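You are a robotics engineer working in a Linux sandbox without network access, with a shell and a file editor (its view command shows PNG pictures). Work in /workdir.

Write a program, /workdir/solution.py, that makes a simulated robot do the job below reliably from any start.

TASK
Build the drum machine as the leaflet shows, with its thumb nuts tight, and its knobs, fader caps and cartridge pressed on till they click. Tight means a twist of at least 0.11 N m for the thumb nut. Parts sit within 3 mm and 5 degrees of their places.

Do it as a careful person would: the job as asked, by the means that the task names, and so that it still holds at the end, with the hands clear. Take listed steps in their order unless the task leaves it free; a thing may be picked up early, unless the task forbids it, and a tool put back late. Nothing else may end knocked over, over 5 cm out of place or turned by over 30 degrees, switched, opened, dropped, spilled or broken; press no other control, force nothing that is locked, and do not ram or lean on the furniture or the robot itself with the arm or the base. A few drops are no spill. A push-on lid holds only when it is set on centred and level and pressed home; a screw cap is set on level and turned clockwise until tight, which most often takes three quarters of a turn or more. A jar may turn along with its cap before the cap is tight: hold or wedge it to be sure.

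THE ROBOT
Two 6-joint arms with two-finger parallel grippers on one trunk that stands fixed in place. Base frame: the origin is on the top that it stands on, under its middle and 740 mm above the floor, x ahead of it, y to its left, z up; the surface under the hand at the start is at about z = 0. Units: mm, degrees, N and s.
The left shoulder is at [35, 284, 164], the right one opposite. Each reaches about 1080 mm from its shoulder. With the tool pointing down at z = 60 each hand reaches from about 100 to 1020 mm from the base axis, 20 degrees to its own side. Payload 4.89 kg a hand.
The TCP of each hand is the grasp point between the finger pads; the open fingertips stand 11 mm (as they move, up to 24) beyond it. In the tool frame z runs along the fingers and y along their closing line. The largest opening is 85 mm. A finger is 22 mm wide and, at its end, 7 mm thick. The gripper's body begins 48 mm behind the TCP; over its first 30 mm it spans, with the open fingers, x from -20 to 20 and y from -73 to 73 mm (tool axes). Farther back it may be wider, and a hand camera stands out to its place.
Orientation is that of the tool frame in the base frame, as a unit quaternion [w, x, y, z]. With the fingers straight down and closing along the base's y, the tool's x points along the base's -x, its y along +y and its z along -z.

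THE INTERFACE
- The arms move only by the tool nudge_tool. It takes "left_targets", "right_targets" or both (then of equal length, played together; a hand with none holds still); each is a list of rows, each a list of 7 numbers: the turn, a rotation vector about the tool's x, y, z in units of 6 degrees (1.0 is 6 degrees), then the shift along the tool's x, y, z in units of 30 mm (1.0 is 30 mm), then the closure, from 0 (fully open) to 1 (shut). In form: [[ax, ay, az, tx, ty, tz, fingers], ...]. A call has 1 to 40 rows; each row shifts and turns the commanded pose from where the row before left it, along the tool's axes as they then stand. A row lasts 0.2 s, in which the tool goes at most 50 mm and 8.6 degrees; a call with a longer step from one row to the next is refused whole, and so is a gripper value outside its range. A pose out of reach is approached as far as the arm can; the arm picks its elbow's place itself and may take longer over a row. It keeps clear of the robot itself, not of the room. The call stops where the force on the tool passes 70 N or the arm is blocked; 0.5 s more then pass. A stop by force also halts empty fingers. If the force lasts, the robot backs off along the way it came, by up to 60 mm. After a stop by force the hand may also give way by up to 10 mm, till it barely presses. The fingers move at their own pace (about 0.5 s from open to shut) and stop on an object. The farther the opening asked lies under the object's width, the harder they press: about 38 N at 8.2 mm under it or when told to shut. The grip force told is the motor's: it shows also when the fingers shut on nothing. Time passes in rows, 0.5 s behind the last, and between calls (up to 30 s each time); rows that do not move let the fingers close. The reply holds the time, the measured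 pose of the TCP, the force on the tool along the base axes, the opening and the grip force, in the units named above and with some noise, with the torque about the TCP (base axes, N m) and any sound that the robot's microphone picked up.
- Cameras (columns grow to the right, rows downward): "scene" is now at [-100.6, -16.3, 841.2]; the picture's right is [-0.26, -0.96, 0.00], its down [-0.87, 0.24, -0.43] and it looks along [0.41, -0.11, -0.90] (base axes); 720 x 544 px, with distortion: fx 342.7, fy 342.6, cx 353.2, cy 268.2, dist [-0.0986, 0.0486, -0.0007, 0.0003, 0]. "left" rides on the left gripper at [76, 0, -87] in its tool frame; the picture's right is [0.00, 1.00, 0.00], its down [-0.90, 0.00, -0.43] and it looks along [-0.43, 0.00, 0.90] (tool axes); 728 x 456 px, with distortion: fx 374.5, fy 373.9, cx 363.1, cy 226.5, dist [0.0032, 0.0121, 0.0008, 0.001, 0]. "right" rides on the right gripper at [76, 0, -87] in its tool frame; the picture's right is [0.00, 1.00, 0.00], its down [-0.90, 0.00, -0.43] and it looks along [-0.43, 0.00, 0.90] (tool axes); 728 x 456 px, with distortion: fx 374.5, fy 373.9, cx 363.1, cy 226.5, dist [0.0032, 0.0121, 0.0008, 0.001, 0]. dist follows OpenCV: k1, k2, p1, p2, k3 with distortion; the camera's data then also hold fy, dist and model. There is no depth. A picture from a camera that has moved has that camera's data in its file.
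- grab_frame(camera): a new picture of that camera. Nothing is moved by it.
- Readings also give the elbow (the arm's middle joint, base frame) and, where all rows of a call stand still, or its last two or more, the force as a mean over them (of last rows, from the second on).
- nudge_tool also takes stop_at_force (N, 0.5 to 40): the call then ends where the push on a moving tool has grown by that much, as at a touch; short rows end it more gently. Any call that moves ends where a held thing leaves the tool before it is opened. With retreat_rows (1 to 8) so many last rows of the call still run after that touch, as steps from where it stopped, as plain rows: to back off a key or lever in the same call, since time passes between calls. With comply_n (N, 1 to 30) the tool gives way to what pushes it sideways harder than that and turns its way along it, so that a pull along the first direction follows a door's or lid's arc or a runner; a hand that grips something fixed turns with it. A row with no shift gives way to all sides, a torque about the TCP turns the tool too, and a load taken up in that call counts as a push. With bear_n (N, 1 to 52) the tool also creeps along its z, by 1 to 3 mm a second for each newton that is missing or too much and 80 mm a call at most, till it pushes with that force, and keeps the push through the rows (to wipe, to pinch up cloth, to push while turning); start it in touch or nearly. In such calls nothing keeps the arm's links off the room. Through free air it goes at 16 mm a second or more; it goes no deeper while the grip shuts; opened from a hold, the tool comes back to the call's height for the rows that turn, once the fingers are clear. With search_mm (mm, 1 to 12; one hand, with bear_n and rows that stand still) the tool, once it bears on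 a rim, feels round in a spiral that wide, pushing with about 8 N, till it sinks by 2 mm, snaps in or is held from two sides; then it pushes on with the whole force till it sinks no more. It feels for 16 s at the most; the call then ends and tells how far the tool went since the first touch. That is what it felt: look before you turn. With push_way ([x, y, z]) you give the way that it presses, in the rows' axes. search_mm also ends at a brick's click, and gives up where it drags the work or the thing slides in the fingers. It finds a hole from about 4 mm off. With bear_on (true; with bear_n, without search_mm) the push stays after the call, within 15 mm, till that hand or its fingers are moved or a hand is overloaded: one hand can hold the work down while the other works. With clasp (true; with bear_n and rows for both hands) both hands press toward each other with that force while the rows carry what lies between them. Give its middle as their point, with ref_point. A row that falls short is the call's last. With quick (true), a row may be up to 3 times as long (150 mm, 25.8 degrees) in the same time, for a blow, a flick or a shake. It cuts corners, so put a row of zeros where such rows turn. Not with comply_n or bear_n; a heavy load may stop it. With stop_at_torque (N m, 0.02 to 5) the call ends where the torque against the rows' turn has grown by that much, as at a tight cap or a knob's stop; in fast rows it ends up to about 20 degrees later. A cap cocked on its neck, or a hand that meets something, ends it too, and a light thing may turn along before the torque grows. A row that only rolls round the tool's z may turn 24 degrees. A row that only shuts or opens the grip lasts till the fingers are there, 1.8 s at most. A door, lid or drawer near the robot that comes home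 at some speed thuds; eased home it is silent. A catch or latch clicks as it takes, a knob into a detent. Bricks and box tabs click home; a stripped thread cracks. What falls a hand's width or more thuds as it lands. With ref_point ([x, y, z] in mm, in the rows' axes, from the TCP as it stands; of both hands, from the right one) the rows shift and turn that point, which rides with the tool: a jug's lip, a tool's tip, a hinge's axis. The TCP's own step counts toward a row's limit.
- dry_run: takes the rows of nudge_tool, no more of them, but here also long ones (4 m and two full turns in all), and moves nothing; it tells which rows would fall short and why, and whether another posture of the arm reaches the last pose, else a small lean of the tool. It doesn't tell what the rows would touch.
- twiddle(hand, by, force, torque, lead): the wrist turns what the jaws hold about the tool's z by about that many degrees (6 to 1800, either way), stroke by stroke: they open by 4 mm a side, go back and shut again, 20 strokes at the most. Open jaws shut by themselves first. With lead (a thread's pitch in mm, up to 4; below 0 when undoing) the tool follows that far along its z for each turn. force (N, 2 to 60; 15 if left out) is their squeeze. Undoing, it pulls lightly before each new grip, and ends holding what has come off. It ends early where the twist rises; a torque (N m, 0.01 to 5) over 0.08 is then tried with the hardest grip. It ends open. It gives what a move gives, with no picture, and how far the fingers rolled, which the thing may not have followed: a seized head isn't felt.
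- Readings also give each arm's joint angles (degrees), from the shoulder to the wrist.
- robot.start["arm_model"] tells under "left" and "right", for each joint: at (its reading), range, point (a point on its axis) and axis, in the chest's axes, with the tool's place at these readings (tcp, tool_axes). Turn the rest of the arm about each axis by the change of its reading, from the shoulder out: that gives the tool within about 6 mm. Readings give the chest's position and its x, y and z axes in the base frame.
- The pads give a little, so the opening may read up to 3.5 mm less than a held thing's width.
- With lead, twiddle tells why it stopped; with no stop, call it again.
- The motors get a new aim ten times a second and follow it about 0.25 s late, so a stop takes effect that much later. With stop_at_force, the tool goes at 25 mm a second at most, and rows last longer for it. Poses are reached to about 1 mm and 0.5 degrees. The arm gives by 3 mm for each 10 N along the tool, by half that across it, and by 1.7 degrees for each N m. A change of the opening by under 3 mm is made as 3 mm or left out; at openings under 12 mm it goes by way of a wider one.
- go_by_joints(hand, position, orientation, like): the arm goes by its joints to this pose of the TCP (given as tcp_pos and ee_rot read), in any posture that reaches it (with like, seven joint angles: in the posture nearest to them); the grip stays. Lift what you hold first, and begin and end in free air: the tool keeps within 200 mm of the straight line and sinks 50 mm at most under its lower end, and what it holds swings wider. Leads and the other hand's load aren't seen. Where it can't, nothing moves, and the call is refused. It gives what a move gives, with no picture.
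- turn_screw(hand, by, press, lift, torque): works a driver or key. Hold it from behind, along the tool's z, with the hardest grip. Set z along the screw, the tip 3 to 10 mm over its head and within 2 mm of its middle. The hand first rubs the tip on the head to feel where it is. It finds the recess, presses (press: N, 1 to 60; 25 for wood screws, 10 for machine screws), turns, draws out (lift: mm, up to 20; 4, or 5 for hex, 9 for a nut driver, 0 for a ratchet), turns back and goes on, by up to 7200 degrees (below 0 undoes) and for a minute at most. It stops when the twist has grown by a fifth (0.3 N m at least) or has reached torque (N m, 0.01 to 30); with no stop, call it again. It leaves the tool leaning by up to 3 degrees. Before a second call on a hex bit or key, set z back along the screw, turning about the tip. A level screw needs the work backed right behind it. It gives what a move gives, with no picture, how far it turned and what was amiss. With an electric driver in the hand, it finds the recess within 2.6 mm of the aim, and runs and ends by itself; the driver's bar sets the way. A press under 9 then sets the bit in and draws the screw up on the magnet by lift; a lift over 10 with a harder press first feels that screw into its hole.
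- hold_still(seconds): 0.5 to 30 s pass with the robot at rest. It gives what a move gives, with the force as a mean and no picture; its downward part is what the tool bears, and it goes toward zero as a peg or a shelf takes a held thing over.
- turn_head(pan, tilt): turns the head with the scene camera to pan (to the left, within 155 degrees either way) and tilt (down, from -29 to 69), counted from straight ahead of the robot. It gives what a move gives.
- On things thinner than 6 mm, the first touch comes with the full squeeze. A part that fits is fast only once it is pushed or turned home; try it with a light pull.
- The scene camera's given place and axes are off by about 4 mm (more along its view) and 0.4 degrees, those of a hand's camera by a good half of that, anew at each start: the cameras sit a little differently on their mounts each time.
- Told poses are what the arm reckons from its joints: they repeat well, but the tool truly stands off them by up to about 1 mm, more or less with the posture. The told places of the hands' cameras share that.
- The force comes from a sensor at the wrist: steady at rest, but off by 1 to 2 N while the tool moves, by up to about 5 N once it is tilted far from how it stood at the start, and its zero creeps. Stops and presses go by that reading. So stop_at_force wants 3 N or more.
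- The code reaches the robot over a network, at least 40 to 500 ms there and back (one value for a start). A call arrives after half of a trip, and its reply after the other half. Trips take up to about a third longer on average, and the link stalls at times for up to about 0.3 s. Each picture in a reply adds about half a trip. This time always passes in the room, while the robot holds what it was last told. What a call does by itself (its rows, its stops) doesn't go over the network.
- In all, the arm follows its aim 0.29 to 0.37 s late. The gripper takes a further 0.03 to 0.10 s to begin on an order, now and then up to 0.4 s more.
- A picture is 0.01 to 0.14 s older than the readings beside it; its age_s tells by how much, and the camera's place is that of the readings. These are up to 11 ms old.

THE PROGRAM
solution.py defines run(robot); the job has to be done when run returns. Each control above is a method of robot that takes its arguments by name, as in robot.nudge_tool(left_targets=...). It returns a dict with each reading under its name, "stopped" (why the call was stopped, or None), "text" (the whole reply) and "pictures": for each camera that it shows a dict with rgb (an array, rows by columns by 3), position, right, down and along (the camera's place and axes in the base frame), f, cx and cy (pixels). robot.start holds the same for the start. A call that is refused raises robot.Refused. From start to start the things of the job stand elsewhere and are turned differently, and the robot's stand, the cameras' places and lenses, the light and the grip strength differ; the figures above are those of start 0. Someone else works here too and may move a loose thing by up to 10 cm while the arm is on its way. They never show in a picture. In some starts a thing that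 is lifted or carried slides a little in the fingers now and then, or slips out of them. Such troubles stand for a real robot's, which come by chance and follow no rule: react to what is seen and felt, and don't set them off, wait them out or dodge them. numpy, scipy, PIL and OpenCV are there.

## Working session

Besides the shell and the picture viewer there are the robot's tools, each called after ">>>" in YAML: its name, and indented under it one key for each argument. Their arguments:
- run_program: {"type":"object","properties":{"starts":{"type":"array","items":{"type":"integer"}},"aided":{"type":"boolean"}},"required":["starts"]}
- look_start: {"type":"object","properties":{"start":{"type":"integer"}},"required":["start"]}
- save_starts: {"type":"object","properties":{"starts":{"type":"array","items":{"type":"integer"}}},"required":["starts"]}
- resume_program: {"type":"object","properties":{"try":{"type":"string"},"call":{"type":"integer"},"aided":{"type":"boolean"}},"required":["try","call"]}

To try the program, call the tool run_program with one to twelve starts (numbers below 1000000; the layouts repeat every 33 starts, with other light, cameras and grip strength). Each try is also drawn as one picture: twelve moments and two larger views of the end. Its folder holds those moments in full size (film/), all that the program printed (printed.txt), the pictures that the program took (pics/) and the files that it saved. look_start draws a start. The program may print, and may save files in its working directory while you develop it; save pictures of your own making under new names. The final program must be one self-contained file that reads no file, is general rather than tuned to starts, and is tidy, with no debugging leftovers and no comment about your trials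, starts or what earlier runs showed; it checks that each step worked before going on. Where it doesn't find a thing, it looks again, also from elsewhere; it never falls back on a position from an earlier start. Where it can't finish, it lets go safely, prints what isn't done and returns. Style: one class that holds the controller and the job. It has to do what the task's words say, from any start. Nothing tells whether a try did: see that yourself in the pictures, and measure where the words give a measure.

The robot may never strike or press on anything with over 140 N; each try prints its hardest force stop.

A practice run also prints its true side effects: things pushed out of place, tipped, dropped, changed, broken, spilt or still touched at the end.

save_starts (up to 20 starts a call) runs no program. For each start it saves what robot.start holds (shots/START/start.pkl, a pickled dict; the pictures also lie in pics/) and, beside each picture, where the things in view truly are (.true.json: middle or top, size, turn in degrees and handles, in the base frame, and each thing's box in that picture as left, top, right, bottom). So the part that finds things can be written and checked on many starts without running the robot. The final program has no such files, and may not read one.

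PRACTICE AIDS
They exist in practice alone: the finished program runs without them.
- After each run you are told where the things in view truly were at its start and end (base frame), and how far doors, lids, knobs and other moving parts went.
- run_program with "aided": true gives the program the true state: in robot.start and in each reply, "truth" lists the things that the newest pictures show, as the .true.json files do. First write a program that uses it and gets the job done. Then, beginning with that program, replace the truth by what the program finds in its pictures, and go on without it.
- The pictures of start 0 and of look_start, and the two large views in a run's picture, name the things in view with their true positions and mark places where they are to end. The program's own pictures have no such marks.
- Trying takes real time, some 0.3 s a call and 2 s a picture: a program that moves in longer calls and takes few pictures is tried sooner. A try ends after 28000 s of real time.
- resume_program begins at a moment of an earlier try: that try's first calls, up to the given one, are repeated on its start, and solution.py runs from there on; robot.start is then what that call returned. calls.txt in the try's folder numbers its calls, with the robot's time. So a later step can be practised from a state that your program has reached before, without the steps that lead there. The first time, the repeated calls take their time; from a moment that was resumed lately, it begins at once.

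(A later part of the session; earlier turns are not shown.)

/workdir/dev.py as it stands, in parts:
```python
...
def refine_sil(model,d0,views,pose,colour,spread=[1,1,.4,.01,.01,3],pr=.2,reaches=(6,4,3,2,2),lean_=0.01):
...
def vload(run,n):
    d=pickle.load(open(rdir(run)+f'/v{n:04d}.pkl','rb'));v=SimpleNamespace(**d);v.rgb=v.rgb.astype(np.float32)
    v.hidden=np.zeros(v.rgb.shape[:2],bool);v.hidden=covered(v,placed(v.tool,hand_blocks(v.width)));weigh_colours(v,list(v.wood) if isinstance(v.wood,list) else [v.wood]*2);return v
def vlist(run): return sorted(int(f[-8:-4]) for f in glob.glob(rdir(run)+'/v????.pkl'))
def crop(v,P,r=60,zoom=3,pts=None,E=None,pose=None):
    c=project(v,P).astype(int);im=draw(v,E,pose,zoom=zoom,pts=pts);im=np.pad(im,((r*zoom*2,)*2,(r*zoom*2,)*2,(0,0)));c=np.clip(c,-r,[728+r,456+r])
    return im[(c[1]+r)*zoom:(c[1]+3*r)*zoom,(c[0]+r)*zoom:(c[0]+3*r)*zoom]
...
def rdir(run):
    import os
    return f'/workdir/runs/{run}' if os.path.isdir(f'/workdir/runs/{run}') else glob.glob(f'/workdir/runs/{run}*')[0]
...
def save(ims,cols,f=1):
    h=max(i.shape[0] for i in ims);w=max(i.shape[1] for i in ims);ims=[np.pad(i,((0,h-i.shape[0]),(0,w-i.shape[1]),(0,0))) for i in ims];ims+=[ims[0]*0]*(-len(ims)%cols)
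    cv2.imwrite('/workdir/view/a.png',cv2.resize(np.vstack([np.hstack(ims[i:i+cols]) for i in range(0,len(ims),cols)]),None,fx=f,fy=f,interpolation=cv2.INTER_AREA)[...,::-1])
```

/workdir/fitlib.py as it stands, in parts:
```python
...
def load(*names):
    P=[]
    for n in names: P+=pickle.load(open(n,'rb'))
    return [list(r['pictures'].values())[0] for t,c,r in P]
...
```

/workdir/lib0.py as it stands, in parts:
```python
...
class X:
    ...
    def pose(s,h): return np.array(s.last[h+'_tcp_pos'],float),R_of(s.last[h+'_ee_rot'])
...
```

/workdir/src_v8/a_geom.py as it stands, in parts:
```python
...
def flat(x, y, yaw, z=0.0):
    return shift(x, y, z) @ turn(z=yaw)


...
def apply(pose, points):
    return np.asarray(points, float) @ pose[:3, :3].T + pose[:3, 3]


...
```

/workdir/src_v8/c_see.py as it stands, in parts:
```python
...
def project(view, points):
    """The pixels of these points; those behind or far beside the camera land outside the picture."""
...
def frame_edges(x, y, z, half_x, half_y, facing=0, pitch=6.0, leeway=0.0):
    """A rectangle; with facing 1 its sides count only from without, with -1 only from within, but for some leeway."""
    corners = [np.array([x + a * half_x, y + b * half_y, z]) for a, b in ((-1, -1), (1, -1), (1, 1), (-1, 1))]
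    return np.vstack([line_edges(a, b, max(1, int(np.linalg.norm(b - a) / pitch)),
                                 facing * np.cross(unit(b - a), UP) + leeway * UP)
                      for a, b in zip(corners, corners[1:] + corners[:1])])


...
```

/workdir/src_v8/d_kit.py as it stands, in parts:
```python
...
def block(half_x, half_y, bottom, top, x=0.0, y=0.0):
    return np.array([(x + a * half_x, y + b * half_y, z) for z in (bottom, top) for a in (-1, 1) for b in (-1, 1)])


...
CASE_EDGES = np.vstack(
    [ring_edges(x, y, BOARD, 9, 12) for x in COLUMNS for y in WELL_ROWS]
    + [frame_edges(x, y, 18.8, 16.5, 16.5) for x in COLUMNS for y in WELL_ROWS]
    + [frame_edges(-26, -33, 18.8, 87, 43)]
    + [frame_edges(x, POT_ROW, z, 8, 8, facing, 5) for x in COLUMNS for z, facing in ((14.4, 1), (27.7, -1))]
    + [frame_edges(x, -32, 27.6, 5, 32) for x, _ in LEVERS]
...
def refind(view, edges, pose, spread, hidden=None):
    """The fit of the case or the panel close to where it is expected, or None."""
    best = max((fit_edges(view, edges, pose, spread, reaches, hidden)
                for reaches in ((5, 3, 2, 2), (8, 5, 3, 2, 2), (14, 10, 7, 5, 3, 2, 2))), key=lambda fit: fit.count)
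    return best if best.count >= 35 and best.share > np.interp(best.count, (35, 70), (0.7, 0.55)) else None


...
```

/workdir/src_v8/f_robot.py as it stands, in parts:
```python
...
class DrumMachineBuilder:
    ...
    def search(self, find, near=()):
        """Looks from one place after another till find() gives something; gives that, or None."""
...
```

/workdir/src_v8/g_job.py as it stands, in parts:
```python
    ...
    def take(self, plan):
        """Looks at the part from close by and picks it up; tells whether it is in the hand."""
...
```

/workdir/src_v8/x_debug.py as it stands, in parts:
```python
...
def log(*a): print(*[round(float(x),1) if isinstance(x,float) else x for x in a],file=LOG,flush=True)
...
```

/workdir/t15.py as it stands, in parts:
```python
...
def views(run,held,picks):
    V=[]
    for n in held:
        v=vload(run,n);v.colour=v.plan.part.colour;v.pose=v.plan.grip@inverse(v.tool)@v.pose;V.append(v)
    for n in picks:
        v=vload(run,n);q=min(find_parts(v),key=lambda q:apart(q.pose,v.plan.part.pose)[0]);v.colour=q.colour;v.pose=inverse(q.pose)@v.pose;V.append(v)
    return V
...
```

```bash
cd /workdir && cat > s1.py <<'E'
import glob,re,numpy as np
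np.set_printoptions(suppress=True,precision=1,linewidth=200)
def vec(s): return np.array(s.replace(',',' ').split(),float)
import collections
rows=collections.defaultdict(list)
for f in sorted(glob.glob('runs/04[069]_*/log.txt')+glob.glob('runs/05[02]_*/log.txt')):
    L=open(f).read().split('\n');take=held=None
    for i,l in enumerate(L):
        m=re.match(r' take #\d+ (\w+) (\w+) (\w+) \[(.*?)\].*tool \[(.*?)\]',l)
        if m: take=m
        m=re.match(r'  held #\d+ \w+ \[(.*?)\] \[(.*?)\]',l)
        if m: held=m
        m=re.match(r'  insert #\d+ (\w+) True \[(.*?)\].*case \[(.*?)\]',l)
        if m and m[1]=='cartridge':
            d=vec(m[2]);c=vec(m[3]);a=np.radians(c[3]);R=np.array([[np.cos(a),np.sin(a)],[-np.sin(a),np.cos(a)]])
            import pickle
            n=int(re.search(r'#(\d+)',held[0])[1]);v=pickle.load(open(f.replace('log.txt','v%04d.pkl'%n),'rb'));T=v['tool']
            dt=T[:3,:3].T@np.r_[d[:2],0];side=np.sign(T[0,0]*np.cos(a)+T[1,0]*np.sin(a))
            rows[side].append(np.r_[R@d[:2],dt[:2],vec(held[1]),vec(held[2])[1]])
            print(f[5:17],take[3],'side',side,'case',R@d[:2],'tool',dt[:2],'z',d[2],'held',vec(held[1]),vec(held[2]),'pick',vec(take[5]))
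for k,v in rows.items(): print(k,len(v),np.mean(v,0),np.std(v,0))
E
python s1.py; sed -n 130,200p src/d_kit.py; sed -n 404,451p src/g_job.py
```

```text
040_start112 right side 1.0 case [-2.4 -0.2] tool [-2.4  0.1] z -3.3 held [-0.1 -0.1 -2.1] [ 0.   0.8 -0. ] pick [-0.  -0.  97.1]
040_start113 left side -1.0 case [ 0.2 -1.7] tool [-0.2 -1.7] z -3.2 held [-0.3  0.  -2.4] [-0.   0.7  0. ] pick [ -0.   -0.  -76.2]
040_start114 left side -1.0 case [1.  0.1] tool [-1.   0.1] z -3.4 held [-0.3  0.2 -2.9] [-0.1  0.5  0. ] pick [   0.    -0.  -105.4]
040_start115 right side -1.0 case [-2.1  0. ] tool [2.1 0. ] z 1.0 held [-0.4  0.2 -2.1] [-0.   0.4  0. ] pick [  -0.    -0.  -115.4]
040_start116 left side 1.0 case [-2.7 -0.1] tool [-2.7  0.2] z 1.5 held [-0.3 -0.2 -2.2] [ 0.   0.4 -0. ] pick [-0.  -0.  85.9]
040_start117 right side 1.0 case [-2.5 -0.5] tool [-2.5  0.5] z -2.9 held [-0.3  0.3 -2.6] [-0.1  0.9  0. ] pick [-0.  -0.  83.6]
040_start118 left side -1.0 case [-2.4  0.2] tool [2.4 0.2] z 1.5 held [-0.2  0.4 -2.4] [-0.1  0.5  0.1] pick [ -0.   -0.  -63.8]
040_start120 left side -1.0 case [-0.8  0.6] tool [0.8 0.6] z -3.4 held [-0.3  0.  -2.2] [0.  0.5 0. ] pick [ -0.   -0.  -99.8]
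040_start121 left side 1.0 case [-2.5 -0.3] tool [-2.5  0.3] z -2.8 held [-0.   0.1 -2.3] [0.  0.8 0. ] pick [  0.   -0.  102.8]
040_start122 left side 1.0 case [-3.1  1.5] tool [-3.1 -1.5] z -2.9 held [-0.4 -0.  -2.6] [ 0.   0.6 -0. ] pick [  0.   -0.  107.4]
040_start123 right side -1.0 case [-1.7 -1.4] tool [ 1.7 -1.4] z 1.0 held [-0.2  0.2 -2. ] [-0.   0.3  0. ] pick [ -0.   -0.  -90.7]
046_start124 right side -1.0 case [0.4 0.6] tool [-0.4  0.6] z -3.3 held [-0.1  0.1 -2.5] [-0.   0.6  0. ] pick [ -0.   -0.  -87.4]
046_start125 right side 1.0 case [-2.2  0.9] tool [-2.2 -0.9] z -2.8 held [-0.5  0.1 -2.1] [-0.   0.4  0. ] pick [-0.  -0.  86.8]
046_start126 left side 1.0 case [-2.  -1.1] tool [-2.   1.1] z -3.4 held [-0.4 -0.2 -2. ] [ 0.   0.1 -0. ] pick [-0.  -0.  74.4]
046_start127 right side -1.0 case [-0.2  1.7] tool [0.2 1.7] z -2.8 held [-0.3  0.4 -1.6] [-0.1  0.2  0.1] pick [ -0.   -0.  -84.5]
046_start128 left side 1.0 case [-2.7 -0.6] tool [-2.7  0.6] z -3.0 held [-0.5 -0.  -2.3] [ 0.   0.5 -0. ] pick [-0.  -0.  87.5]
046_start129 left side 1.0 case [-2.9  0.5] tool [-2.9 -0.5] z -3.0 held [-0.3 -0.2 -1.6] [ 0.   0.6 -0. ] pick [ 0.  -0.  95.7]
046_start130 left side 1.0 case [-2.   0.3] tool [-2.  -0.3] z -3.4 held [-0.3  0.  -1.7] [-0.   0.5  0. ] pick [ 0. -0. 84.]
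046_start131 left side -1.0 case [0.8 0.3] tool [-0.8  0.3] z -3.2 held [-0.4  0.1 -2.9] [-0.   0.7  0. ] pick [ -0.   -0.  -92.1]
046_start132 right side 1.0 case [-2.9 -0.4] tool [-2.9  0.4] z -3.5 held [-0.8 -0.1 -2. ] [ 0.   0.3 -0. ] pick [ 0.  -0.  79.1]
046_start133 left side 1.0 case [-3.2  0.5] tool [-3.2 -0.5] z -3.1 held [-0.4  0.  -2.5] [0.  0.6 0. ] pick [ -0.   -0.  107.4]
046_start134 right side 1.0 case [-2.5  1.6] tool [-2.5 -1.7] z -3.2 held [-0.3 -0.1 -3.1] [ 0.   0.6 -0. ] pick [ -0.   -0.  110.4]
046_start135 left side -1.0 case [1.  0.6] tool [-1.   0.6] z -2.6 held [ 0.2 -0.1 -2. ] [ 0.   1.1 -0. ] pick [ -0.   -0.  -93.8]
049_start148 left side 1.0 case [-2.1 -0.4] tool [-2.2  0.4] z -2.8 held [-0.2 -0.1 -2.1] [-0.   0.6 -0. ] pick [-0.  -0.  65.1]
049_start149 left side -1.0 case [-0. -1.] tool [-0. -1.] z -3.2 held [-0.  -0.  -2.9] [0.  0.9 0. ] pick [  0.   -0.  -94.7]
049_start150 right side -1.0 case [-0.1  2.1] tool [0.1 2.1] z -3.0 held [-0.6 -0.2 -2.6] [ 0.   0.2 -0. ] pick [ -0.   -0.  -96.6]
049_start151 left side -1.0 case [-0.3 -1.9] tool [ 0.3 -1.9] z -3.3 held [-0.3  0.5 -2.4] [-0.1  0.4  0.1] pick [ -0.   -0.  -63.8]
049_start152 right side 1.0 case [-3.7  0. ] tool [-3.7 -0. ] z -3.7 held [-0.3 -0.1 -0.4] [-0.  -0.6 -0. ] pick [  0.   -0.  108.9]
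049_start153 left side 1.0 case [-3.4 -0.9] tool [-3.4  0.9] z -2.3 held [-0.3  0.1 -1.5] [0.  0.3 0. ] pick [-0.  -0.  79.9]
049_start154 left side 1.0 case [-5.   0.2] tool [-5.  -0.2] z 2.7 held [-0.2  0.1 -2.2] [-0.   0.8  0. ] pick [ -0.  -0. 103.]
049_start155 left side -1.0 case [0.3 1.5] tool [-0.3  1.5] z -3.2 held [-0.7 -0.  -2.6] [-0.   0.2 -0. ] pick [ -0.   -0.  -72.4]
049_start156 right side -1.0 case [0.2 1.1] tool [-0.2  1.1] z -4.1 held [-0.4  0.4 -2.6] [-0.1  0.4  0.1] pick [ -0.  -0. -91.]
049_start157 right side -1.0 case [2.6 0.6] tool [-2.6  0.6] z 0.6 held [ 0.   0.3 -2.8] [-0.1  0.6  0.1] pick [ -0.   -0.  -89.6]
049_start158 right side 1.0 case [-4.  -0.2] tool [-4.   0.2] z -2.6 held [-0.8  0.  -2.2] [0.  0.2 0. ] pick [ 0.  -0.  87.1]
049_start159 right side -1.0 case [ 1.5 -0.1] tool [-1.5 -0.1] z -0.9 held [-0.5 -0.1 -2.4] [ 0.   0.2 -0. ] pick [  -0.    -0.  -105.5]
050_start160 right side 1.0 case [-2.8  1.3] tool [-2.7 -1.3] z -3.1 held [-0.7 -0.  -2.4] [ 0.   0.3 -0. ] pick [ 0.  -0.  95.4]
050_start161 left side 1.0 case [-2.4 -0.1] tool [-2.4  0.1] z -2.8 held [-0.3  0.1 -2.4] [0.  0.6 0. ] pick [-0.  -0.  84.2]
050_start162 left side -1.0 case [-0.6  1.1] tool [0.6 1.1] z 1.6 held [-0.6  0.1 -2.9] [-0.   0.3  0. ] pick [ -0.   -0.  -85.1]
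050_start163 left side 1.0 case [-1.4 -0.9] tool [-1.4  0.9] z -3.2 held [-0.5 -0.1 -2.2] [-0.   0.3 -0. ] pick [-0.  -0.  84.2]
050_start164 left side 1.0 case [-2.2 -0.8] tool [-2.2  0.8] z -3.0 held [-0.4 -0.1 -2.3] [ 0.   0.3 -0. ] pick [-0.  -0.  88.8]
050_start165 right side 1.0 case [-3.  -0.3] tool [-3.   0.2] z -2.8 held [-0.5 -0.  -1.6] [-0.   0.3 -0. ] pick [-0.  -0.  79.2]
050_start166 left side -1.0 case [-0.4 -0.6] tool [ 0.4 -0.6] z -2.9 held [-0.2  0.1 -2.5] [0.  0.7 0. ] pick [  0.  -0. -72.]
050_start167 right side 1.0 case [-2.2  1.4] tool [-2.2 -1.5] z -3.4 held [-0.5  0.2 -3.1] [-0.1  0.8  0. ] pick [ -0.   -0.  109.2]
050_start168 left side -1.0 case [-0.2 -1.2] tool [ 0.2 -1.2] z 1.0 held [-0.1  0.3 -2.8] [-0.   0.8  0. ] pick [ -0.   -0.  -95.2]
050_start169 left side 1.0 case [-2.  -0.4] tool [-2.   0.4] z -3.2 held [-0.3 -0.1 -2.1] [ 0.   0.4 -0. ] pick [ -0.   -0.  106.3]
050_start170 right side 1.0 case [-3.3  1.8] tool [-3.3 -1.8] z -3.4 held [-0.3  0.1 -1.6] [-0.  -0.1  0. ] pick [ 0.  -0.  98.8]
050_start171 left side -1.0 case [0.1 1.3] tool [-0.1  1.3] z -3.6 held [-0.2  0.1 -2.9] [-0.   0.9  0. ] pick [   0.    -0.  -111.2]
052_start172 left side 1.0 case [-2.8  0.8] tool [-2.8 -0.7] z -3.0 held [-0.2  0.2 -2.3] [-0.1  0.6  0. ] pick [ 0.  -0.  83.5]
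052_start178 right side 1.0 case [-2.4  0.2] tool [-2.4 -0.2] z -3.4 held [-0.5 -0.2 -2.3] [ 0.   0.4 -0. ] pick [ 0.  -0.  98.2]
052_start179 left side -1.0 case [ 1.1 -0.9] tool [-1.1 -1. ] z -2.4 held [-0.  -0.1 -1.8] [ 0.   0.7 -0. ] pick [  0.   -0.  -75.1]
1.0 28 [-2.7  0.1 -2.7 -0.1 -0.4 -0.  -2.1  0.4] [0.7 0.8 0.7 0.8 0.2 0.1 0.5 0.3]
-1.0 22 [ 0.   0.1 -0.   0.1 -0.3  0.1 -2.5  0.5] [1.1 1.1 1.1 1.1 0.2 0.2 0.4 0.3]
    for index in range(len(guesses)):
        if errors[index] > min(errors[index - 1], errors[(index + 1) % len(errors)], 1.0 + 1.8 * scale):
            continue
        here, there = on_level(view, [blob.middle, blob.middle + slides[index]], spot[2])
        fit = fit_edges(view, blocks, shift(*(there - here)) @ guesses[index], [3, 3, 0.01, tipping, 0.01, 10],
                        (4, 3, 2, 2), paint=paint_of(view, colour))
        merit = fit.share - 0.15 * errors[index] / (1 + scale)
        if fit.share > 0.5 and (best is None or merit > best.merit):
            level = flat(*apply(fit.pose, [0, 0, 36 * (rest is IN_HOLDER)])[:2], heading(fit.pose))
            best = SimpleNamespace(kind=kind, colour=colour, pose=level @ rest, merit=merit, scale=scale,
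                                   pixel=blob.middle)
    return best


def has_bore(view, pose):
    """Whether the middle of this part's top stands out from the ring around it."""
    middle, ring = (sample(view.light, project(view, apply(pose, ring_edges(0, 0, 15, radius, count)[:, :3])))
                    for radius, count in ((1, 6), (6, 12)))
    return abs(middle.mean() - np.median(ring)) > 0.2


def find_parts(view):
    """The loose parts that stand or lie on the bare table in a view."""
    parts = []
    for colour, kinds in KINDS_OF.items():
        for blob in blobs(view, colour):
            if blob.cut > 0.1 or blob.bare < {"orange": 0.0, "black": 0.6}.get(colour, 0.35):
                continue
            matches = [match_part(view, blob, kind, colour, rest) for kind in kinds
                       for rest in ([STANDING] if kind == "cartridge" and blob.bare > 0.6 else AS_LAID_OUT[kind])]
            matches = [match for match in matches if match is not None]
            if colour == "yellow" and any(match.kind != "pad" and has_bore(view, match.pose) for match in matches):
                matches = [match for match in matches if match.kind == "nut"]
            if matches:
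                parts.append(max(matches, key=lambda match: match.merit - 0.25 * (match.kind == "nut")))
    return parts


# ---------------------------------------------------------------- finding a part that has fallen

def corners_of(kind, pose=STANDING):
    return apply(pose, np.vstack(SHAPES[kind]))


def attitudes(kind):
    """Turns, about 15 degrees apart, that cover the ways in which a part can lie."""
    return [turn(z=yaw) @ turn(x=tilt) @ turn(z=roll) for tilt in range(0, 181, 15)
            for yaw in np.linspace(0, 360, 1 + int(24 * np.sin(np.radians(tilt))), endpoint=False)
            for roll in range(0, min(180, YAW_PERIOD[kind]), 15)]


def length_of(kind):
    return corners_of(kind)[:, 2].max()


def is_about_as_large(blob, kind, scale):
    return 0.3 < blob.area / (length_of(kind) * np.ptp(SHAPES[kind][0][:, 0]) * scale ** 2) < 2.6


def sight(view, kind, colour, spot):
    """How far the blob at a spot reaches in each direction, and where it ends in plain sight; or None."""
    scale, pixel = scale_at(view, spot), project(view, spot)
    near = [blob for blob in blobs(view, colour, 7)
            if np.linalg.norm(blob.middle - pixel) < 30 * scale and is_about_as_large(blob, kind, scale)]
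    if not near:
        return None
    blob = min(near, key=lambda blob: np.linalg.norm(blob.middle - pixel))
    reach = blob.hull @ COMPASS.T
    return SimpleNamespace(view=view, scale=scale, middle=blob.middle, reach=reach.max(0) + 1.2,
                           whole=sample(view.hidden, blob.hull[reach.argmax(0)] + 2 * COMPASS, 1)[:, 0] < 0.1)

    def survey(self):
        for hand in HANDS:
            back = self.aim[hand].copy()
            back[0, 3], back[2, 3] = min(back[0, 3], 420), 380
            self.move(hand, [back], 0)
        for place in SURVEY:
            self.scout(*place)
        self.locate_case()
        self.clutter = other_work(self.bare, self.blocks())
        for hand in HANDS[::-1]:
            self.calibrate(hand)

    def steps(self):
        yield "survey", self.survey
        for (x, colour), y in itertools.product(zip(COLUMNS, COLOURS), WELL_ROWS):
            yield f"{colour} pad", functools.partial(self.fit_part, "pad", colour, shift(x, y, BOARD))
        yield "panel", self.fit_panel
        for x, y in STUDS:
            yield "thumb nut", functools.partial(self.fit_part, "nut", "yellow", shift(x, y, 37))
        for x, colour in zip(COLUMNS, COLOURS):
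            yield f"{colour} knob", functools.partial(self.fit_part, "knob", colour, shift(x, POT_ROW, 38))
        for x, y in LEVERS:
            yield "fader cap", functools.partial(self.fit_part, "cap", "black", flat(x, y, 90, 38))
        yield "cartridge", functools.partial(self.fit_part, "cartridge", "orange", shift(*SOCKET, 12.7))

    def clear_away(self):
        """Lowers what is still held till it rests, lets go of it and lifts both hands clear."""
        if self.held is not None:
            self.feel(self.held.hand, at_height(self.aim[self.held.hand], 0))
            self.let_go(self.held)
        for hand in HANDS:
            self.rise(hand, 260)

    def build(self):
        steps = list(self.steps())
        try:
            while steps:
                steps[0][1]()
                del steps[0]
        except (RuntimeError, self.robot.Refused) as trouble:
            print(f"Stopped: {trouble}. Not done: {', '.join(name for name, _ in steps)}.")
        else:
            print("The drum machine is built.")
        self.clear_away()


def run(robot):
    DrumMachineBuilder(robot).build()
```

```bash
cd /workdir && cat dev.py sub.py | head -90; sed -n '/^def fit_edges/,/^def /p' src/c_see.py; sed -n 100,131p src/d_kit.py; sed -n 200,244p src/d_kit.py; sed -n 250,292p src/e_room.py; grep -n "IN_HOLDER\|levelled\|SOCKET" src/[a-g]*.py
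```

```text
import glob,pickle,sys,time
open('/tmp/all.py','w').write(''.join(open(f).read() for f in sorted(glob.glob('/workdir/src/[a-g]_*.py'))));exec(compile(open('/tmp/all.py').read(),'/tmp/all.py','exec'))
from geo import tile
np.set_printoptions(suppress=True,precision=2,linewidth=150)
def hview(e,fix=np.zeros(6)):
    (tag,rd),c,r=e;p=r['pictures'][c];tool=told_pose(p)@inverse(MOUNT);tool[:3,3]=rd[c+'_tcp_pos']
    v=make_view(p,nudged(tool@MOUNT,fix));v.tool=tool;v.hidden=covered(v,[apply(tool,b) for b in hand_blocks(rd[c+'_width'])]);return v
def draw(v,E=None,pose=None,zoom=1,pts=None,hid=None):
    im=cv2.resize((255*(v.rgb/255)**.75).astype(np.uint8),None,fx=zoom,fy=zoom,interpolation=cv2.INTER_CUBIC)
    if E is not None:
        s,px,n=edges_in_sight(v,moved_edges(pose,E),v.hidden if hid is None else hid);o,f=nearest_contrast(v.rgb,px,n,2)
        for u,g in zip((px+.5)*zoom-.5,f&(abs(o)<.7)): cv2.circle(im,(int(u[0]*16),int(u[1]*16)),16,(0,255,255) if g else (255,0,255),-1,cv2.LINE_AA,4)
    if pts is not None:
        for u in (pts+.5)*zoom-.5: cv2.circle(im,(int(u[0]*16),int(u[1]*16)),10,(255,0,255),-1,cv2.LINE_AA,4)
    return im
def ld(n): return pickle.load(open(glob.glob(f'/workdir/runs/{n}_*/pics.pkl')[0],'rb'))
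def six(T): return np.r_[T[:3,3],rotvec(turn(z=-heading(T))@T)[:2],heading(T)]
from scipy.optimize import least_squares
def refine(model,d0,views,poses,spread=[3,3,2,.5,.5,1],reaches=(4,3,2,2),pr=.05):
    keys=list(d0);nk=len(keys);x=np.r_[list(d0.values()),np.zeros(6*len(views))].astype(float);x0=x.copy()
    for reach in reaches:
        E=model(dict(zip(keys,x)));obs=[]
        for i,v in enumerate(views):
            s,px,n=edges_in_sight(v,moved_edges(nudged(poses[i],x[nk+6*i:nk+6*i+6]),E),v.hidden);o,f=nearest_contrast(v.rgb,px,n,reach);obs.append((np.flatnonzero(s)[f],(px+n*o[:,None])[f],n[f]))
        def g(x):
            E=model(dict(zip(keys,x)))
            return np.concatenate([((project(v,apply(nudged(poses[i],x[nk+6*i:nk+6*i+6]),E[s,:3]))-q)*n).sum(1) for i,(v,(s,q,n)) in enumerate(zip(views,obs))]+[(x-x0)[:nk]*pr,x[nk:]/np.tile(spread,len(views))])
        r=g(x);J=np.stack([(g(x+1e-4*e)-r)/1e-4 for e in np.eye(len(x))],1)
        for k in range(6):
            r=g(x);w=1/(1+(r/(reach*.25))**2);w[-len(x):]=1;x=x-np.linalg.solve(J.T@(J*w[:,None]),J.T@(w*r))
    print({k:round(float(v),2) for k,v in zip(keys,x)},np.median(abs(r)))
    return dict(zip(keys,x)),[nudged(p,x[nk+6*i:nk+6*i+6]) for i,p in enumerate(poses)]
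import json
SURVEYS={int(p.split('start')[1].split('/')[0]):p for p in sorted(glob.glob('/workdir/runs/01[12]_*/pics.pkl'))}
def truth(k): return json.load(open(f'/workdir/shots/{k%33}/pics/000_scene.true.json'))['things']
def refine_sil(model,d0,views,pose,colour,spread=[1,1,.4,.01,.01,3],pr=.2,reaches=(6,4,3,2,2),lean_=0.01):
    keys=list(d0);nk=len(keys);x=np.r_[list(d0.values()),-.6,np.zeros(6),np.zeros(6*len(views))].astype(float);x0=x.copy()
    PO=lambda x,i:nudged(nudged(pose,x[nk+1:nk+7]),x[nk+7+6*i:nk+13+6*i])
    for reach in reaches:
        B=model(dict(zip(keys,x)));obs=[]
        D=[np.vstack(model(dict(zip(keys,x[:nk]+1e-3*e))))-np.vstack(B) for e in np.eye(nk)];A=np.vstack(B)
        for i,v in enumerate(views):
            E=outline(v,B,PO(x,i));s,px,n=edges_in_sight(v,moved_edges(PO(x,i),E),v.hidden);o,f=nearest_contrast(paint_of(v,colour or v.colour),px,n,reach)
            E=E[s][f];rel=A[None]-E[:,None,:3];al=(rel*E[:,None,3:6]).sum(2);on=np.linalg.norm(rel-al[...,None]*E[:,None,3:6],axis=2)<1e-5
            ia=np.where(on&(al<0),al,-1e9).argmax(1);ib=np.where(on&(al>=0),al,1e9).argmin(1);r=np.arange(len(E));t=(-al[r,ia]/(al[r,ib]-al[r,ia]))[:,None]
            obs.append((ia,ib,t,(px+n*o[:,None])[f],n[f]))
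        def g(x):
            A=np.vstack(model(dict(zip(keys,x))))
            return np.concatenate([((project(v,apply(PO(x,i),A[ia]*(1-t)+A[ib]*t))-q)*n).sum(1)+x[nk] for i,(v,(ia,ib,t,q,n)) in enumerate(zip(views,obs))]+[(x-x0)[:nk]*(pr if reach<5 else 9),(x-x0)[nk:nk+7]/[.3,9,9,.01,lean_,.01,20],x[nk+7:]/np.tile(spread,len(views))])
        r=g(x);J=np.stack([(g(x+1e-4*e)-r)/1e-4 for e in np.eye(len(x))],1)
        for k in range(6):
            r=g(x);w=1/(1+(r/(reach*.3))**2);w[-len(x):]=1;x=x-np.linalg.solve(J.T@(J*w[:,None]),J.T@(w*r))
    print({k:round(float(v),2) for k,v in zip(keys,x)},x[nk:nk+7],np.median(abs(r)).round(2),x[nk+7:].reshape(-1,6)[:,2])
    out=[]
    for i,v in enumerate(views):
        B=model(dict(zip(keys,x)));px=project(v,apply(PO(x,i),outline(v,B,PO(x,i))[:,:3]));c=px.mean(0).astype(int);r=int(abs(px-c).max()+6)
        out.append(cv2.resize(draw(v,zoom=3,pts=px)[max(0,c[1]-r)*3:(c[1]+r)*3,max(0,c[0]-r)*3:(c[0]+r)*3],(200,200),interpolation=cv2.INTER_AREA))
    return out

def vload(run,n):
    d=pickle.load(open(rdir(run)+f'/v{n:04d}.pkl','rb'));v=SimpleNamespace(**d);v.rgb=v.rgb.astype(np.float32)
    v.hidden=np.zeros(v.rgb.shape[:2],bool);v.hidden=covered(v,placed(v.tool,hand_blocks(v.width)));weigh_colours(v,list(v.wood) if isinstance(v.wood,list) else [v.wood]*2);return v
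def vlist(run): return sorted(int(f[-8:-4]) for f in glob.glob(rdir(run)+'/v????.pkl'))
def crop(v,P,r=60,zoom=3,pts=None,E=None,pose=None):
    c=project(v,P).astype(int);im=draw(v,E,pose,zoom=zoom,pts=pts);im=np.pad(im,((r*zoom*2,)*2,(r*zoom*2,)*2,(0,0)));c=np.clip(c,-r,[728+r,456+r])
    return im[(c[1]+r)*zoom:(c[1]+3*r)*zoom,(c[0]+r)*zoom:(c[0]+3*r)*zoom]
def state(run,name):
    import zlib,base64
    return pickle.loads(zlib.decompress(base64.b64decode(open(rdir(run)+f'/state_{name}.b64').read())))
def rdir(run):
    import os
    return f'/workdir/runs/{run}' if os.path.isdir(f'/workdir/runs/{run}') else glob.glob(f'/workdir/runs/{run}*')[0]
def bot(run,name):
    b=DrumMachineBuilder(SimpleNamespace(start=state(run,name)['vars']['reading']));vars(b).update(state(run,name)['vars']);return b
def save(ims,cols,f=1):
    h=max(i.shape[0] for i in ims);w=max(i.shape[1] for i in ims);ims=[np.pad(i,((0,h-i.shape[0]),(0,w-i.shape[1]),(0,0))) for i in ims];ims+=[ims[0]*0]*(-len(ims)%cols)
    cv2.imwrite('/workdir/view/a.png',cv2.resize(np.vstack([np.hstack(ims[i:i+cols]) for i in range(0,len(ims),cols)]),None,fx=f,fy=f,interpolation=cv2.INTER_AREA)[...,::-1])
def sub(f,a,b):
    f='/workdir/src/'+[x for x in __import__('os').listdir('/workdir/src') if x.startswith(f+'_')][0]
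    s=open(f).read();assert s.count(a)==1,(f,s.count(a),a);open(f,'w').write(s.replace(a,b))
def between(f,a,b,new):
    f='/workdir/src/'+[x for x in __import__('os').listdir('/workdir/src') if x.startswith(f+'_')][0]
    s=open(f).read();assert s.count(a)==1,(f,s.count(a),a);i=s.index(a);j=s.index(b,i+1) if b else len(s);open(f,'w').write(s[:i]+new+s[j:])
def fit_edges(view, model, pose, spread, reaches=(8, 5, 3, 2, 2), hidden=None, paint=None):
    """Moves a model, within about spread (mm and degrees along its axes), till its edges lie on the picture's.

    The model is an array of edges or, with a paint (a map of one colour), a list of blocks whose outline is used.
    Gives the pose, and the share and the count of the edges in sight that were met."""
    hidden = view.hidden if hidden is None else hidden
    change = np.zeros(7)
    prior = np.diag(1 / np.square([*spread, 1e-3 if paint is None else 0.8]))
    fit = SimpleNamespace(pose=pose, share=0.0, count=0)
    for reach in reaches:
        now = nudged(pose, change)
        edges = model if paint is None else outline(view, model, now)
        seen, pixels, normals = edges_in_sight(view, moved_edges(now, edges), hidden)
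        if seen.sum() < 10:
            return SimpleNamespace(pose=pose, share=0.0, count=0)
        offsets, found = nearest_contrast(view.rgb if paint is None else paint, pixels, normals, reach)
        offsets -= change[6] - (0 if paint is None else 0.3)
        slopes = [((project(view, apply(nudged(pose, change[:6] + 0.01 * axis), edges[seen, :3])) - pixels)
                   * normals).sum(1) / 0.01 for axis in np.eye(6)]
        slopes, step = np.column_stack(slopes + [np.ones(len(pixels))]), np.zeros(7)
        for scale in (0.6, 0.4, 0.3, 0.25, 0.25, 0.25):
            weights = found / (1 + ((offsets - slopes @ step) / (scale * reach)) ** 2) ** 2
            step = np.linalg.solve(slopes.T @ (slopes * weights[:, None]) + prior,
                                   slopes.T @ (weights * offsets) - prior @ change)
        change = change + step
        good = found & (np.abs(offsets - slopes @ step) < 0.8)
        fit = SimpleNamespace(pose=nudged(pose, change), share=good.mean(), count=good.sum())
    return fit


def fit_mount(sightings):
            for floor, tipping in ((0, 0.2), (48, 3.0), (24, 5.0)))
    return next((fit for fit in fits if fit is not None), None)


def find_held_panel(view, grip):
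    """The tool's pose at which this grip would put the panel where it is seen to hang; it may have turned or sagged."""
    edges = moved_edges(inverse(grip), PANEL_EDGES)
    fits = (refind(view, edges, view.tool @ turn(sag, pitch, yaw), [3, 1, 3, 2, 2, 2])
            for sag, pitch, yaw in itertools.product((0, -3, 3), (0, -4, 4), (0, -4, 4, -8, 8)))
    return max((fit for fit in fits if fit is not None), key=lambda fit: fit.count, default=None)


def visible_blocks(kind, rest):
    blocks = [apply(rest, piece) for piece in SHAPES[kind]]
    return [np.maximum(piece, [-99, -99, 15]) for piece in blocks] if rest is IN_HOLDER else blocks


def match_part(view, blob, kind, colour, rest):
    """The pose in which a part of this kind, resting so, explains the blob best; or None."""
    blocks = visible_blocks(kind, rest)
    corners = np.vstack(blocks)
    spot = on_level(view, blob.middle, corners[:, 2].min() + np.ptp(corners[:, 2]) / 2)[0]
    scale = scale_at(view, spot)
    period = YAW_PERIOD[kind] if lean(rest) < 30 else 360
    guesses = [flat(*spot[:2], yaw) for yaw in range(0, period, 10)]
    misses = ((blob.hull @ COMPASS.T).max(0) + 1.2
              - (project(view, [apply(guess, corners) for guess in guesses]) @ COMPASS.T).max(1))
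    slides = misses @ COMPASS / 10
    errors = np.sqrt(np.mean((misses - slides @ COMPASS.T) ** 2, axis=1))
    best, tipping = None, 3.0 if rest is IN_HOLDER else 0.01
    for index in range(len(guesses)):
        if errors[index] > min(errors[index - 1], errors[(index + 1) % len(errors)], 1.0 + 1.8 * scale):


def fit_fallen(sights, kind, spot, floor):
    """The low pose in which a part on this floor explains its outlines in several views, and the misfit in mm."""
    centred = shift(z=-length_of(kind) / 2)
    corners, whole = corners_of(kind, centred), np.concatenate([seen.whole for seen in sights])
    slides = np.kron(np.eye(len(sights)), COMPASS)

    def excess(points):
        return np.concatenate([((project(seen.view, points) @ COMPASS.T).max(-2) - seen.reach) / seen.scale
                               for seen in sights], -1)

    def misses(x, pose):
        points = apply(nudged(pose, x), corners)
        over = excess(points) + slides @ x[7:] + x[6]
        heights = points[:, 2] - floor
        return np.r_[np.where(whole, over, np.minimum(over, 0.1 * over)), x[6:], heights.min(), 0.5 * heights.max()]

    spot = least_squares(lambda x: np.concatenate([project(seen.view, x) - seen.middle for seen in sights]), spot).x
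    poses = [shift(*spot) @ attitude for attitude in attitudes(kind)]
    over = excess(np.array([apply(pose, corners) for pose in poses]))
    slopes, weights = excess(spot + np.eye(3)[:, None]) - excess(spot[None]), np.where(whole, 1, 0.2)
    ways = -(weights * over) @ np.linalg.pinv(weights * slopes)
    over += ways @ slopes
    guesses = []
    for index in np.argsort(np.maximum(-over, weights * over).sum(1))[:150]:
        if all(poses[index][:3, 2] @ guess[:3, 2] < 0.85 for guess in guesses):
            guesses.append(shift(*ways[index]) @ poses[index])
    fits = [(least_squares(misses, np.zeros(7 + 2 * len(sights)), loss="soft_l1", f_scale=0.3, args=(guess,),
                           x_scale=[1, 1, 1, 5, 5, 5] + [1] * (1 + 2 * len(sights)), max_nfev=20), guess)
            for guess in guesses[:8]]
    fit, guess = min(fits, key=lambda pair: pair[0].cost)
    pose = nudged(guess, fit.x) @ centred
    return label_up([seen.view for seen in sights], pose) if kind == "cartridge" else pose, np.abs(fit.fun[:-1]).mean()


def label_up(views, pose):
    """The cartridge's pose with its top at the end where the label is, which shows on both broad faces."""
    def paleness(pose):
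        faces = [(view, apply(pose, [(x, 5.3 * side, z) for x in range(-10, 11, 4) for z in (30, 34, 38)]))
                 for view in views for side in (-1, 1)
                 if side * unit(view.pose[:3, 3] - pose[:3, 3]) @ pose[:3, 1] > 0.25]
        return sum(np.median(sample(view.tint[..., 1], project(view, face))) for view, face in faces)

    return max((pose, pose @ shift(z=length_of("cartridge")) @ turn(y=180)), key=paleness)
            grips.append(grip_at(pose, width, 15 + 1.5 * (width - min(spans)) + abs(back) + 0.4 * abs(tilt), width / 2))
    return grips


def set_down_poses(kind, spots, attitude=STANDING, cost=0.0):
    """Poses on the table in which a part has this attitude, each with the cost."""
    low = corners_of(kind, attitude)[:, 2].min()
    return [(flat(*spot, yaw, -low) @ attitude, cost) for spot in spots for yaw in range(0, 360, 30)]


def tipped_poses(kind, spots, grip, tips):
    """Poses on the table, tipped by these angles about the line along which the fingers close."""
    return [(pose, cost) for tip in tips
            for pose, cost in set_down_poses(kind, spots, turn(*tip * grip[:3, 1]), 0.03 * (abs(tip) % 90) ** 2)
            if (pose @ grip)[2, 2] < -0.2]


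def placed(pose, blocks):
    return [apply(pose, corners) for corners in blocks]


def part_blocks(part):
    with_holder = part.kind == "cartridge" and lean(part.pose) < 30 and part.pose[2, 3] < 10
    return placed(part.pose, SHAPES[part.kind] + ([HOLDER_BLOCK] if with_holder else []))


def beside_base(pose):
    return np.hypot(pose[0, 3] - ARM_BASE[0], abs(pose[1, 3]) + ARM_BASE[1]) < 145


def stand_off(pose):
    """The pose down to which the hand is lowered on its way to this one; beside an arm's base it closes in aslant."""
    return pose @ shift(z=-25) if beside_base(pose) else pose


def above(pose):
    return at_height(stand_off(pose), CARRY)


def eye_above(pose):
    """Where the hand's camera is before the hand goes down to this pose."""
    return apply(above(pose), MOUNT[:3, 3])

src/a_geom.py:67:def levelled(pose):
src/d_kit.py:12:SOCKET = (84.0, 50.0)
src/d_kit.py:38:    + [frame_edges(*SOCKET, PANEL_THICKNESS, 22.1, 6.1, 1), frame_edges(0, 0, PANEL_THICKNESS, 145, 85, -1, 7, 0.35)])
src/d_kit.py:46:PANEL_MARKS["black"] = HANDLES + [block(22, 6, 3, 3, *SOCKET)] + [block(2.6, 26, 3, 3, x, -32) for x, _ in LEVERS]
src/d_kit.py:56:IN_HOLDER = np.eye(4)
src/d_kit.py:58:               "cartridge": [IN_HOLDER]}
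src/d_kit.py:114:    return [np.maximum(piece, [-99, -99, 15]) for piece in blocks] if rest is IN_HOLDER else blocks
src/d_kit.py:129:    best, tipping = None, 3.0 if rest is IN_HOLDER else 0.01
src/d_kit.py:138:            level = flat(*apply(fit.pose, [0, 0, 36 * (rest is IN_HOLDER)])[:2], heading(fit.pose))
src/f_robot.py:222:            fit = refind(view, edges, raised(levelled(self.case), height), [3, 3, 1.5, 0.2, 0.2, 1], hidden)
src/g_job.py:103:                part.pose, part.scale, part.failed = goal if lean(goal) > 45 else levelled(goal), 0.0, []
src/g_job.py:121:                part.pose = levelled(part.pose)
src/g_job.py:323:        pick = (levelled(self.panel) if lies_flat(self.panel) else self.panel) @ plan.pick
src/g_job.py:342:        hand, seat = plan.hand, at_height(levelled(self.case), self.case[2, 3] + PANEL_SEAT)
src/g_job.py:351:        self.carry_panel(plan, [raised(seat, 35)], plan.way[::-1], [at_height(levelled(self.panel), 25)])
src/g_job.py:385:        home = levelled(self.panel)
src/g_job.py:427:        yield "cartridge", functools.partial(self.fit_part, "cartridge", "orange", shift(*SOCKET, 12.7))
```

```bash
cd /workdir && cat > s1.py <<'E'
from dev import *
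import re
ims=[]
for run in ['050_start160','050_start161','050_start162','050_start164','050_start165','050_start166','052_start172','052_start179']:
    L=open(rdir(run)+'/log.txt').read();m=re.search(r'take #(\d+) orange cartridge \w+ \[(.*?)\]',L);n0=int(m[1]);p=np.array(m[2].split(),float);pose=flat(p[0],p[1],p[5])
    ns=[n for n in vlist(run) if n0-200<n<=n0+3];views=[]
    for n in ns:
        v=vload(run,n);px=project(v,apply(pose,[[0,0,30]]))[0]
        if 50<px[0]<680 and 40<px[1]<330 and np.linalg.norm(v.pose[:3,3]-pose[:3,3])<330 and not v.hidden[int(px[1]),int(px[0])]: views.append(v)
    print(run,len(views),end=' ')
    out=refine_sil(lambda d:[block(d['hx'],d['hy'],d['lo'],d['top'])],dict(hx=20,hy=5.3,lo=15,top=47.5),views,pose,'orange',spread=[.5,.5,.3,.01,.01,.5],pr=.05)
    ims+=(out+[out[0]*0]*8)[:8]
save(ims[:32],8)
E
python s1.py
```

```text
050_start160 6 {'hx': 20.35, 'hy': 5.71, 'lo': 13.68, 'top': 49.45} [-0.56 -0.29  1.24  0.   -0.   -0.   -0.16] 0.21 [ 0.06 -0.05  0.03  0.08 -0.12 -0.  ]
050_start161 4 {'hx': 20.22, 'hy': 5.79, 'lo': 14.84, 'top': 49.75} [-0.62  0.28  4.19  0.   -0.    0.   -0.47] 0.22 [ 0.07  0.06 -0.02 -0.12]
050_start162 4 {'hx': 20.51, 'hy': 5.8, 'lo': 13.46, 'top': 49.01} [-0.61 -0.41  2.12 -0.   -0.    0.   -0.59] 0.26 [ 0.17  0.   -0.1  -0.08]
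050_start164 5 {'hx': 15.57, 'hy': 3.88, 'lo': 14.32, 'top': 49.16} [ -0.57   2.1    1.53   0.     0.     0.   -29.53] 0.22 [ 0.02 -0.03 -0.03  0.03  0.01]
050_start165 1 {'hx': 18.72, 'hy': 5.76, 'lo': 12.12, 'top': 52.18} [-0.6   0.58  0.95  0.   -0.    0.   -0.37] 0.13 [0.]
050_start166 6 {'hx': 20.43, 'hy': 5.73, 'lo': 14.6, 'top': 48.82} [-0.38 -0.93 -1.56  0.   -0.   -0.    0.09] 0.25 [ 0.02 -0.03  0.08 -0.04 -0.07  0.03]
052_start172 7 {'hx': 20.31, 'hy': 5.57, 'lo': 13.35, 'top': 49.27} [-0.4   1.83 -1.21  0.    0.    0.   -0.4 ] 0.23 [ 0.2   0.02  0.   -0.04 -0.09 -0.11  0.02]
052_start179 3 {'hx': 20.38, 'hy': 5.73, 'lo': 13.99, 'top': 49.94} [-0.42  2.79 -0.61  0.    0.    0.   -0.62] 0.24 [ 0.03 -0.   -0.03]
```

View /workdir/view/a.png

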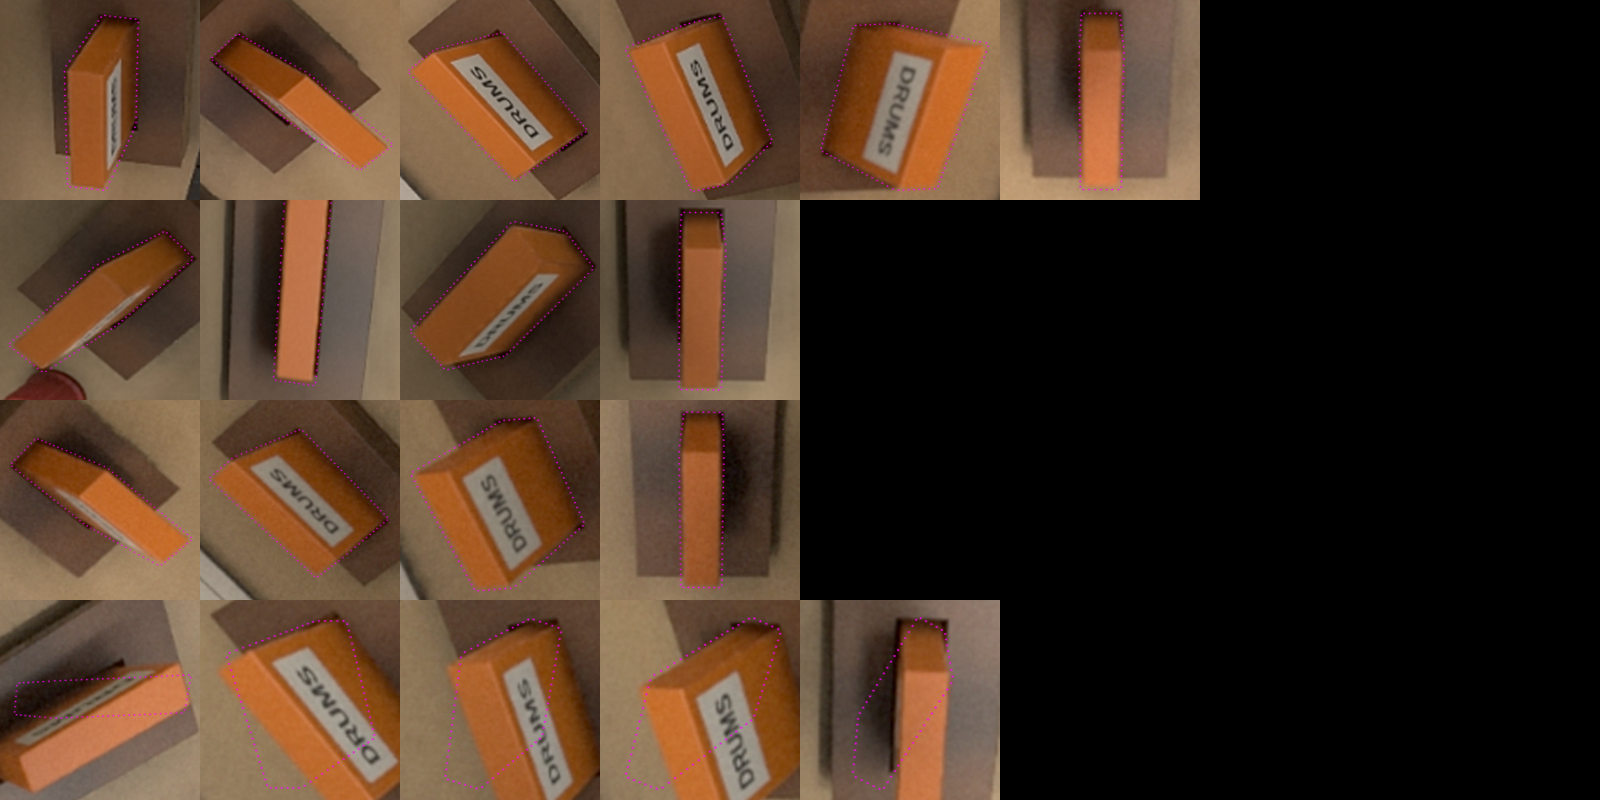

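```bash
cd /workdir && cat runs/051_start178/pics/663_left.json | head -40; grep -n "def make_view" -A16 src/c_see.py; grep -n "def told_pose" -A8 src/*.py; cat > s1.py <<'E'
from dev import *
ims=[]
for run in ['050_start160','050_start161','050_start162','050_start166']:
    ns=vlist(run);k=0
    for i,n in enumerate(ns[:-1]):
        v=vload(run,n)
        if v.case is None or not v.held or len(v.fitted)>=8 or len(v.fitted)<4: continue
        fit=refind(v,CASE_EDGES,v.case,[3,3,1.5,.2,.2,1],v.hidden)
        if fit is None: continue
        P=apply(fit.pose,[84,50,26]);px=project(v,P)
        if not(70<px[0]<660 and 60<px[1]<330) or v.hidden[int(px[1]),int(px[0])]: continue
        pts=project(v,apply(fit.pose,np.vstack([frame_edges(84,50,28,20.5,5.8)[:,:3],frame_edges(84,50,28,25,10)[:,:3]])))
        v.rgb=255*(v.rgb/255)**.6
        ims.append(crop(v,P,r=65,zoom=3,pts=pts));k+=1
        if k==2: break
save(ims,4)
E
python s1.py
```

```text
{"position": [385.2, 117.1, 227.4], "right": [-0.174, -0.9847, -0.0053], "down": [-0.8896, 0.1548, 0.4295], "along": [-0.4222, 0.0795, -0.903], "f": 374.5, "cx": 363.1, "cy": 226.5, "fy": 373.9, "dist": [0.0032, 0.0121, 0.0008, 0.001, 0], "model": "radial", "age_s": 0.045}15:def make_view(picture, pose):
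16-    lens = np.array([[picture["f"], 0, picture["cx"]], [0, picture["fy"], picture["cy"]], [0, 0, 1]])
17-    rgb = np.asarray(picture["rgb"], np.float32)
18-    return SimpleNamespace(rgb=rgb, pose=pose, lens=lens, dist=np.array(picture["dist"], float),
19-                           hidden=np.zeros(rgb.shape[:2], bool))
20-
21-
22-def project(view, points):
23-    """The pixels of these points; those behind or far beside the camera land outside the picture."""
24-    local = (np.asarray(points, float) - view.pose[:3, 3]) @ view.pose[:3, :3]
25-    depth = np.maximum(local[..., 2], 1e-3)
26-    x, y = np.clip(local[..., 0] / depth, -2, 2), np.clip(local[..., 1] / depth, -2, 2)
27-    k1, k2, p1, p2, k3 = view.dist
28-    r2 = x * x + y * y
29-    gain = 1 + r2 * (k1 + r2 * (k2 + r2 * k3))
30-    bent = np.stack([x * gain + 2 * p1 * x * y + p2 * (r2 + 2 * x * x),
31-                     y * gain + 2 * p2 * x * y + p1 * (r2 + 2 * y * y)], -1)
src/c_see.py:8:def told_pose(picture):
src/c_see.py-9-    left, _, right = np.linalg.svd(np.column_stack([picture["right"], picture["down"], picture["along"]]))
src/c_see.py-10-    pose = shift(*picture["position"])
src/c_see.py-11-    pose[:3, :3] = left @ right
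src/c_see.py-12-    return pose
src/c_see.py-13-
src/c_see.py-14-
src/c_see.py-15-def make_view(picture, pose):
src/c_see.py-16-    lens = np.array([[picture["f"], 0, picture["cx"]], [0, picture["fy"], picture["cy"]], [0, 0, 1]])
```

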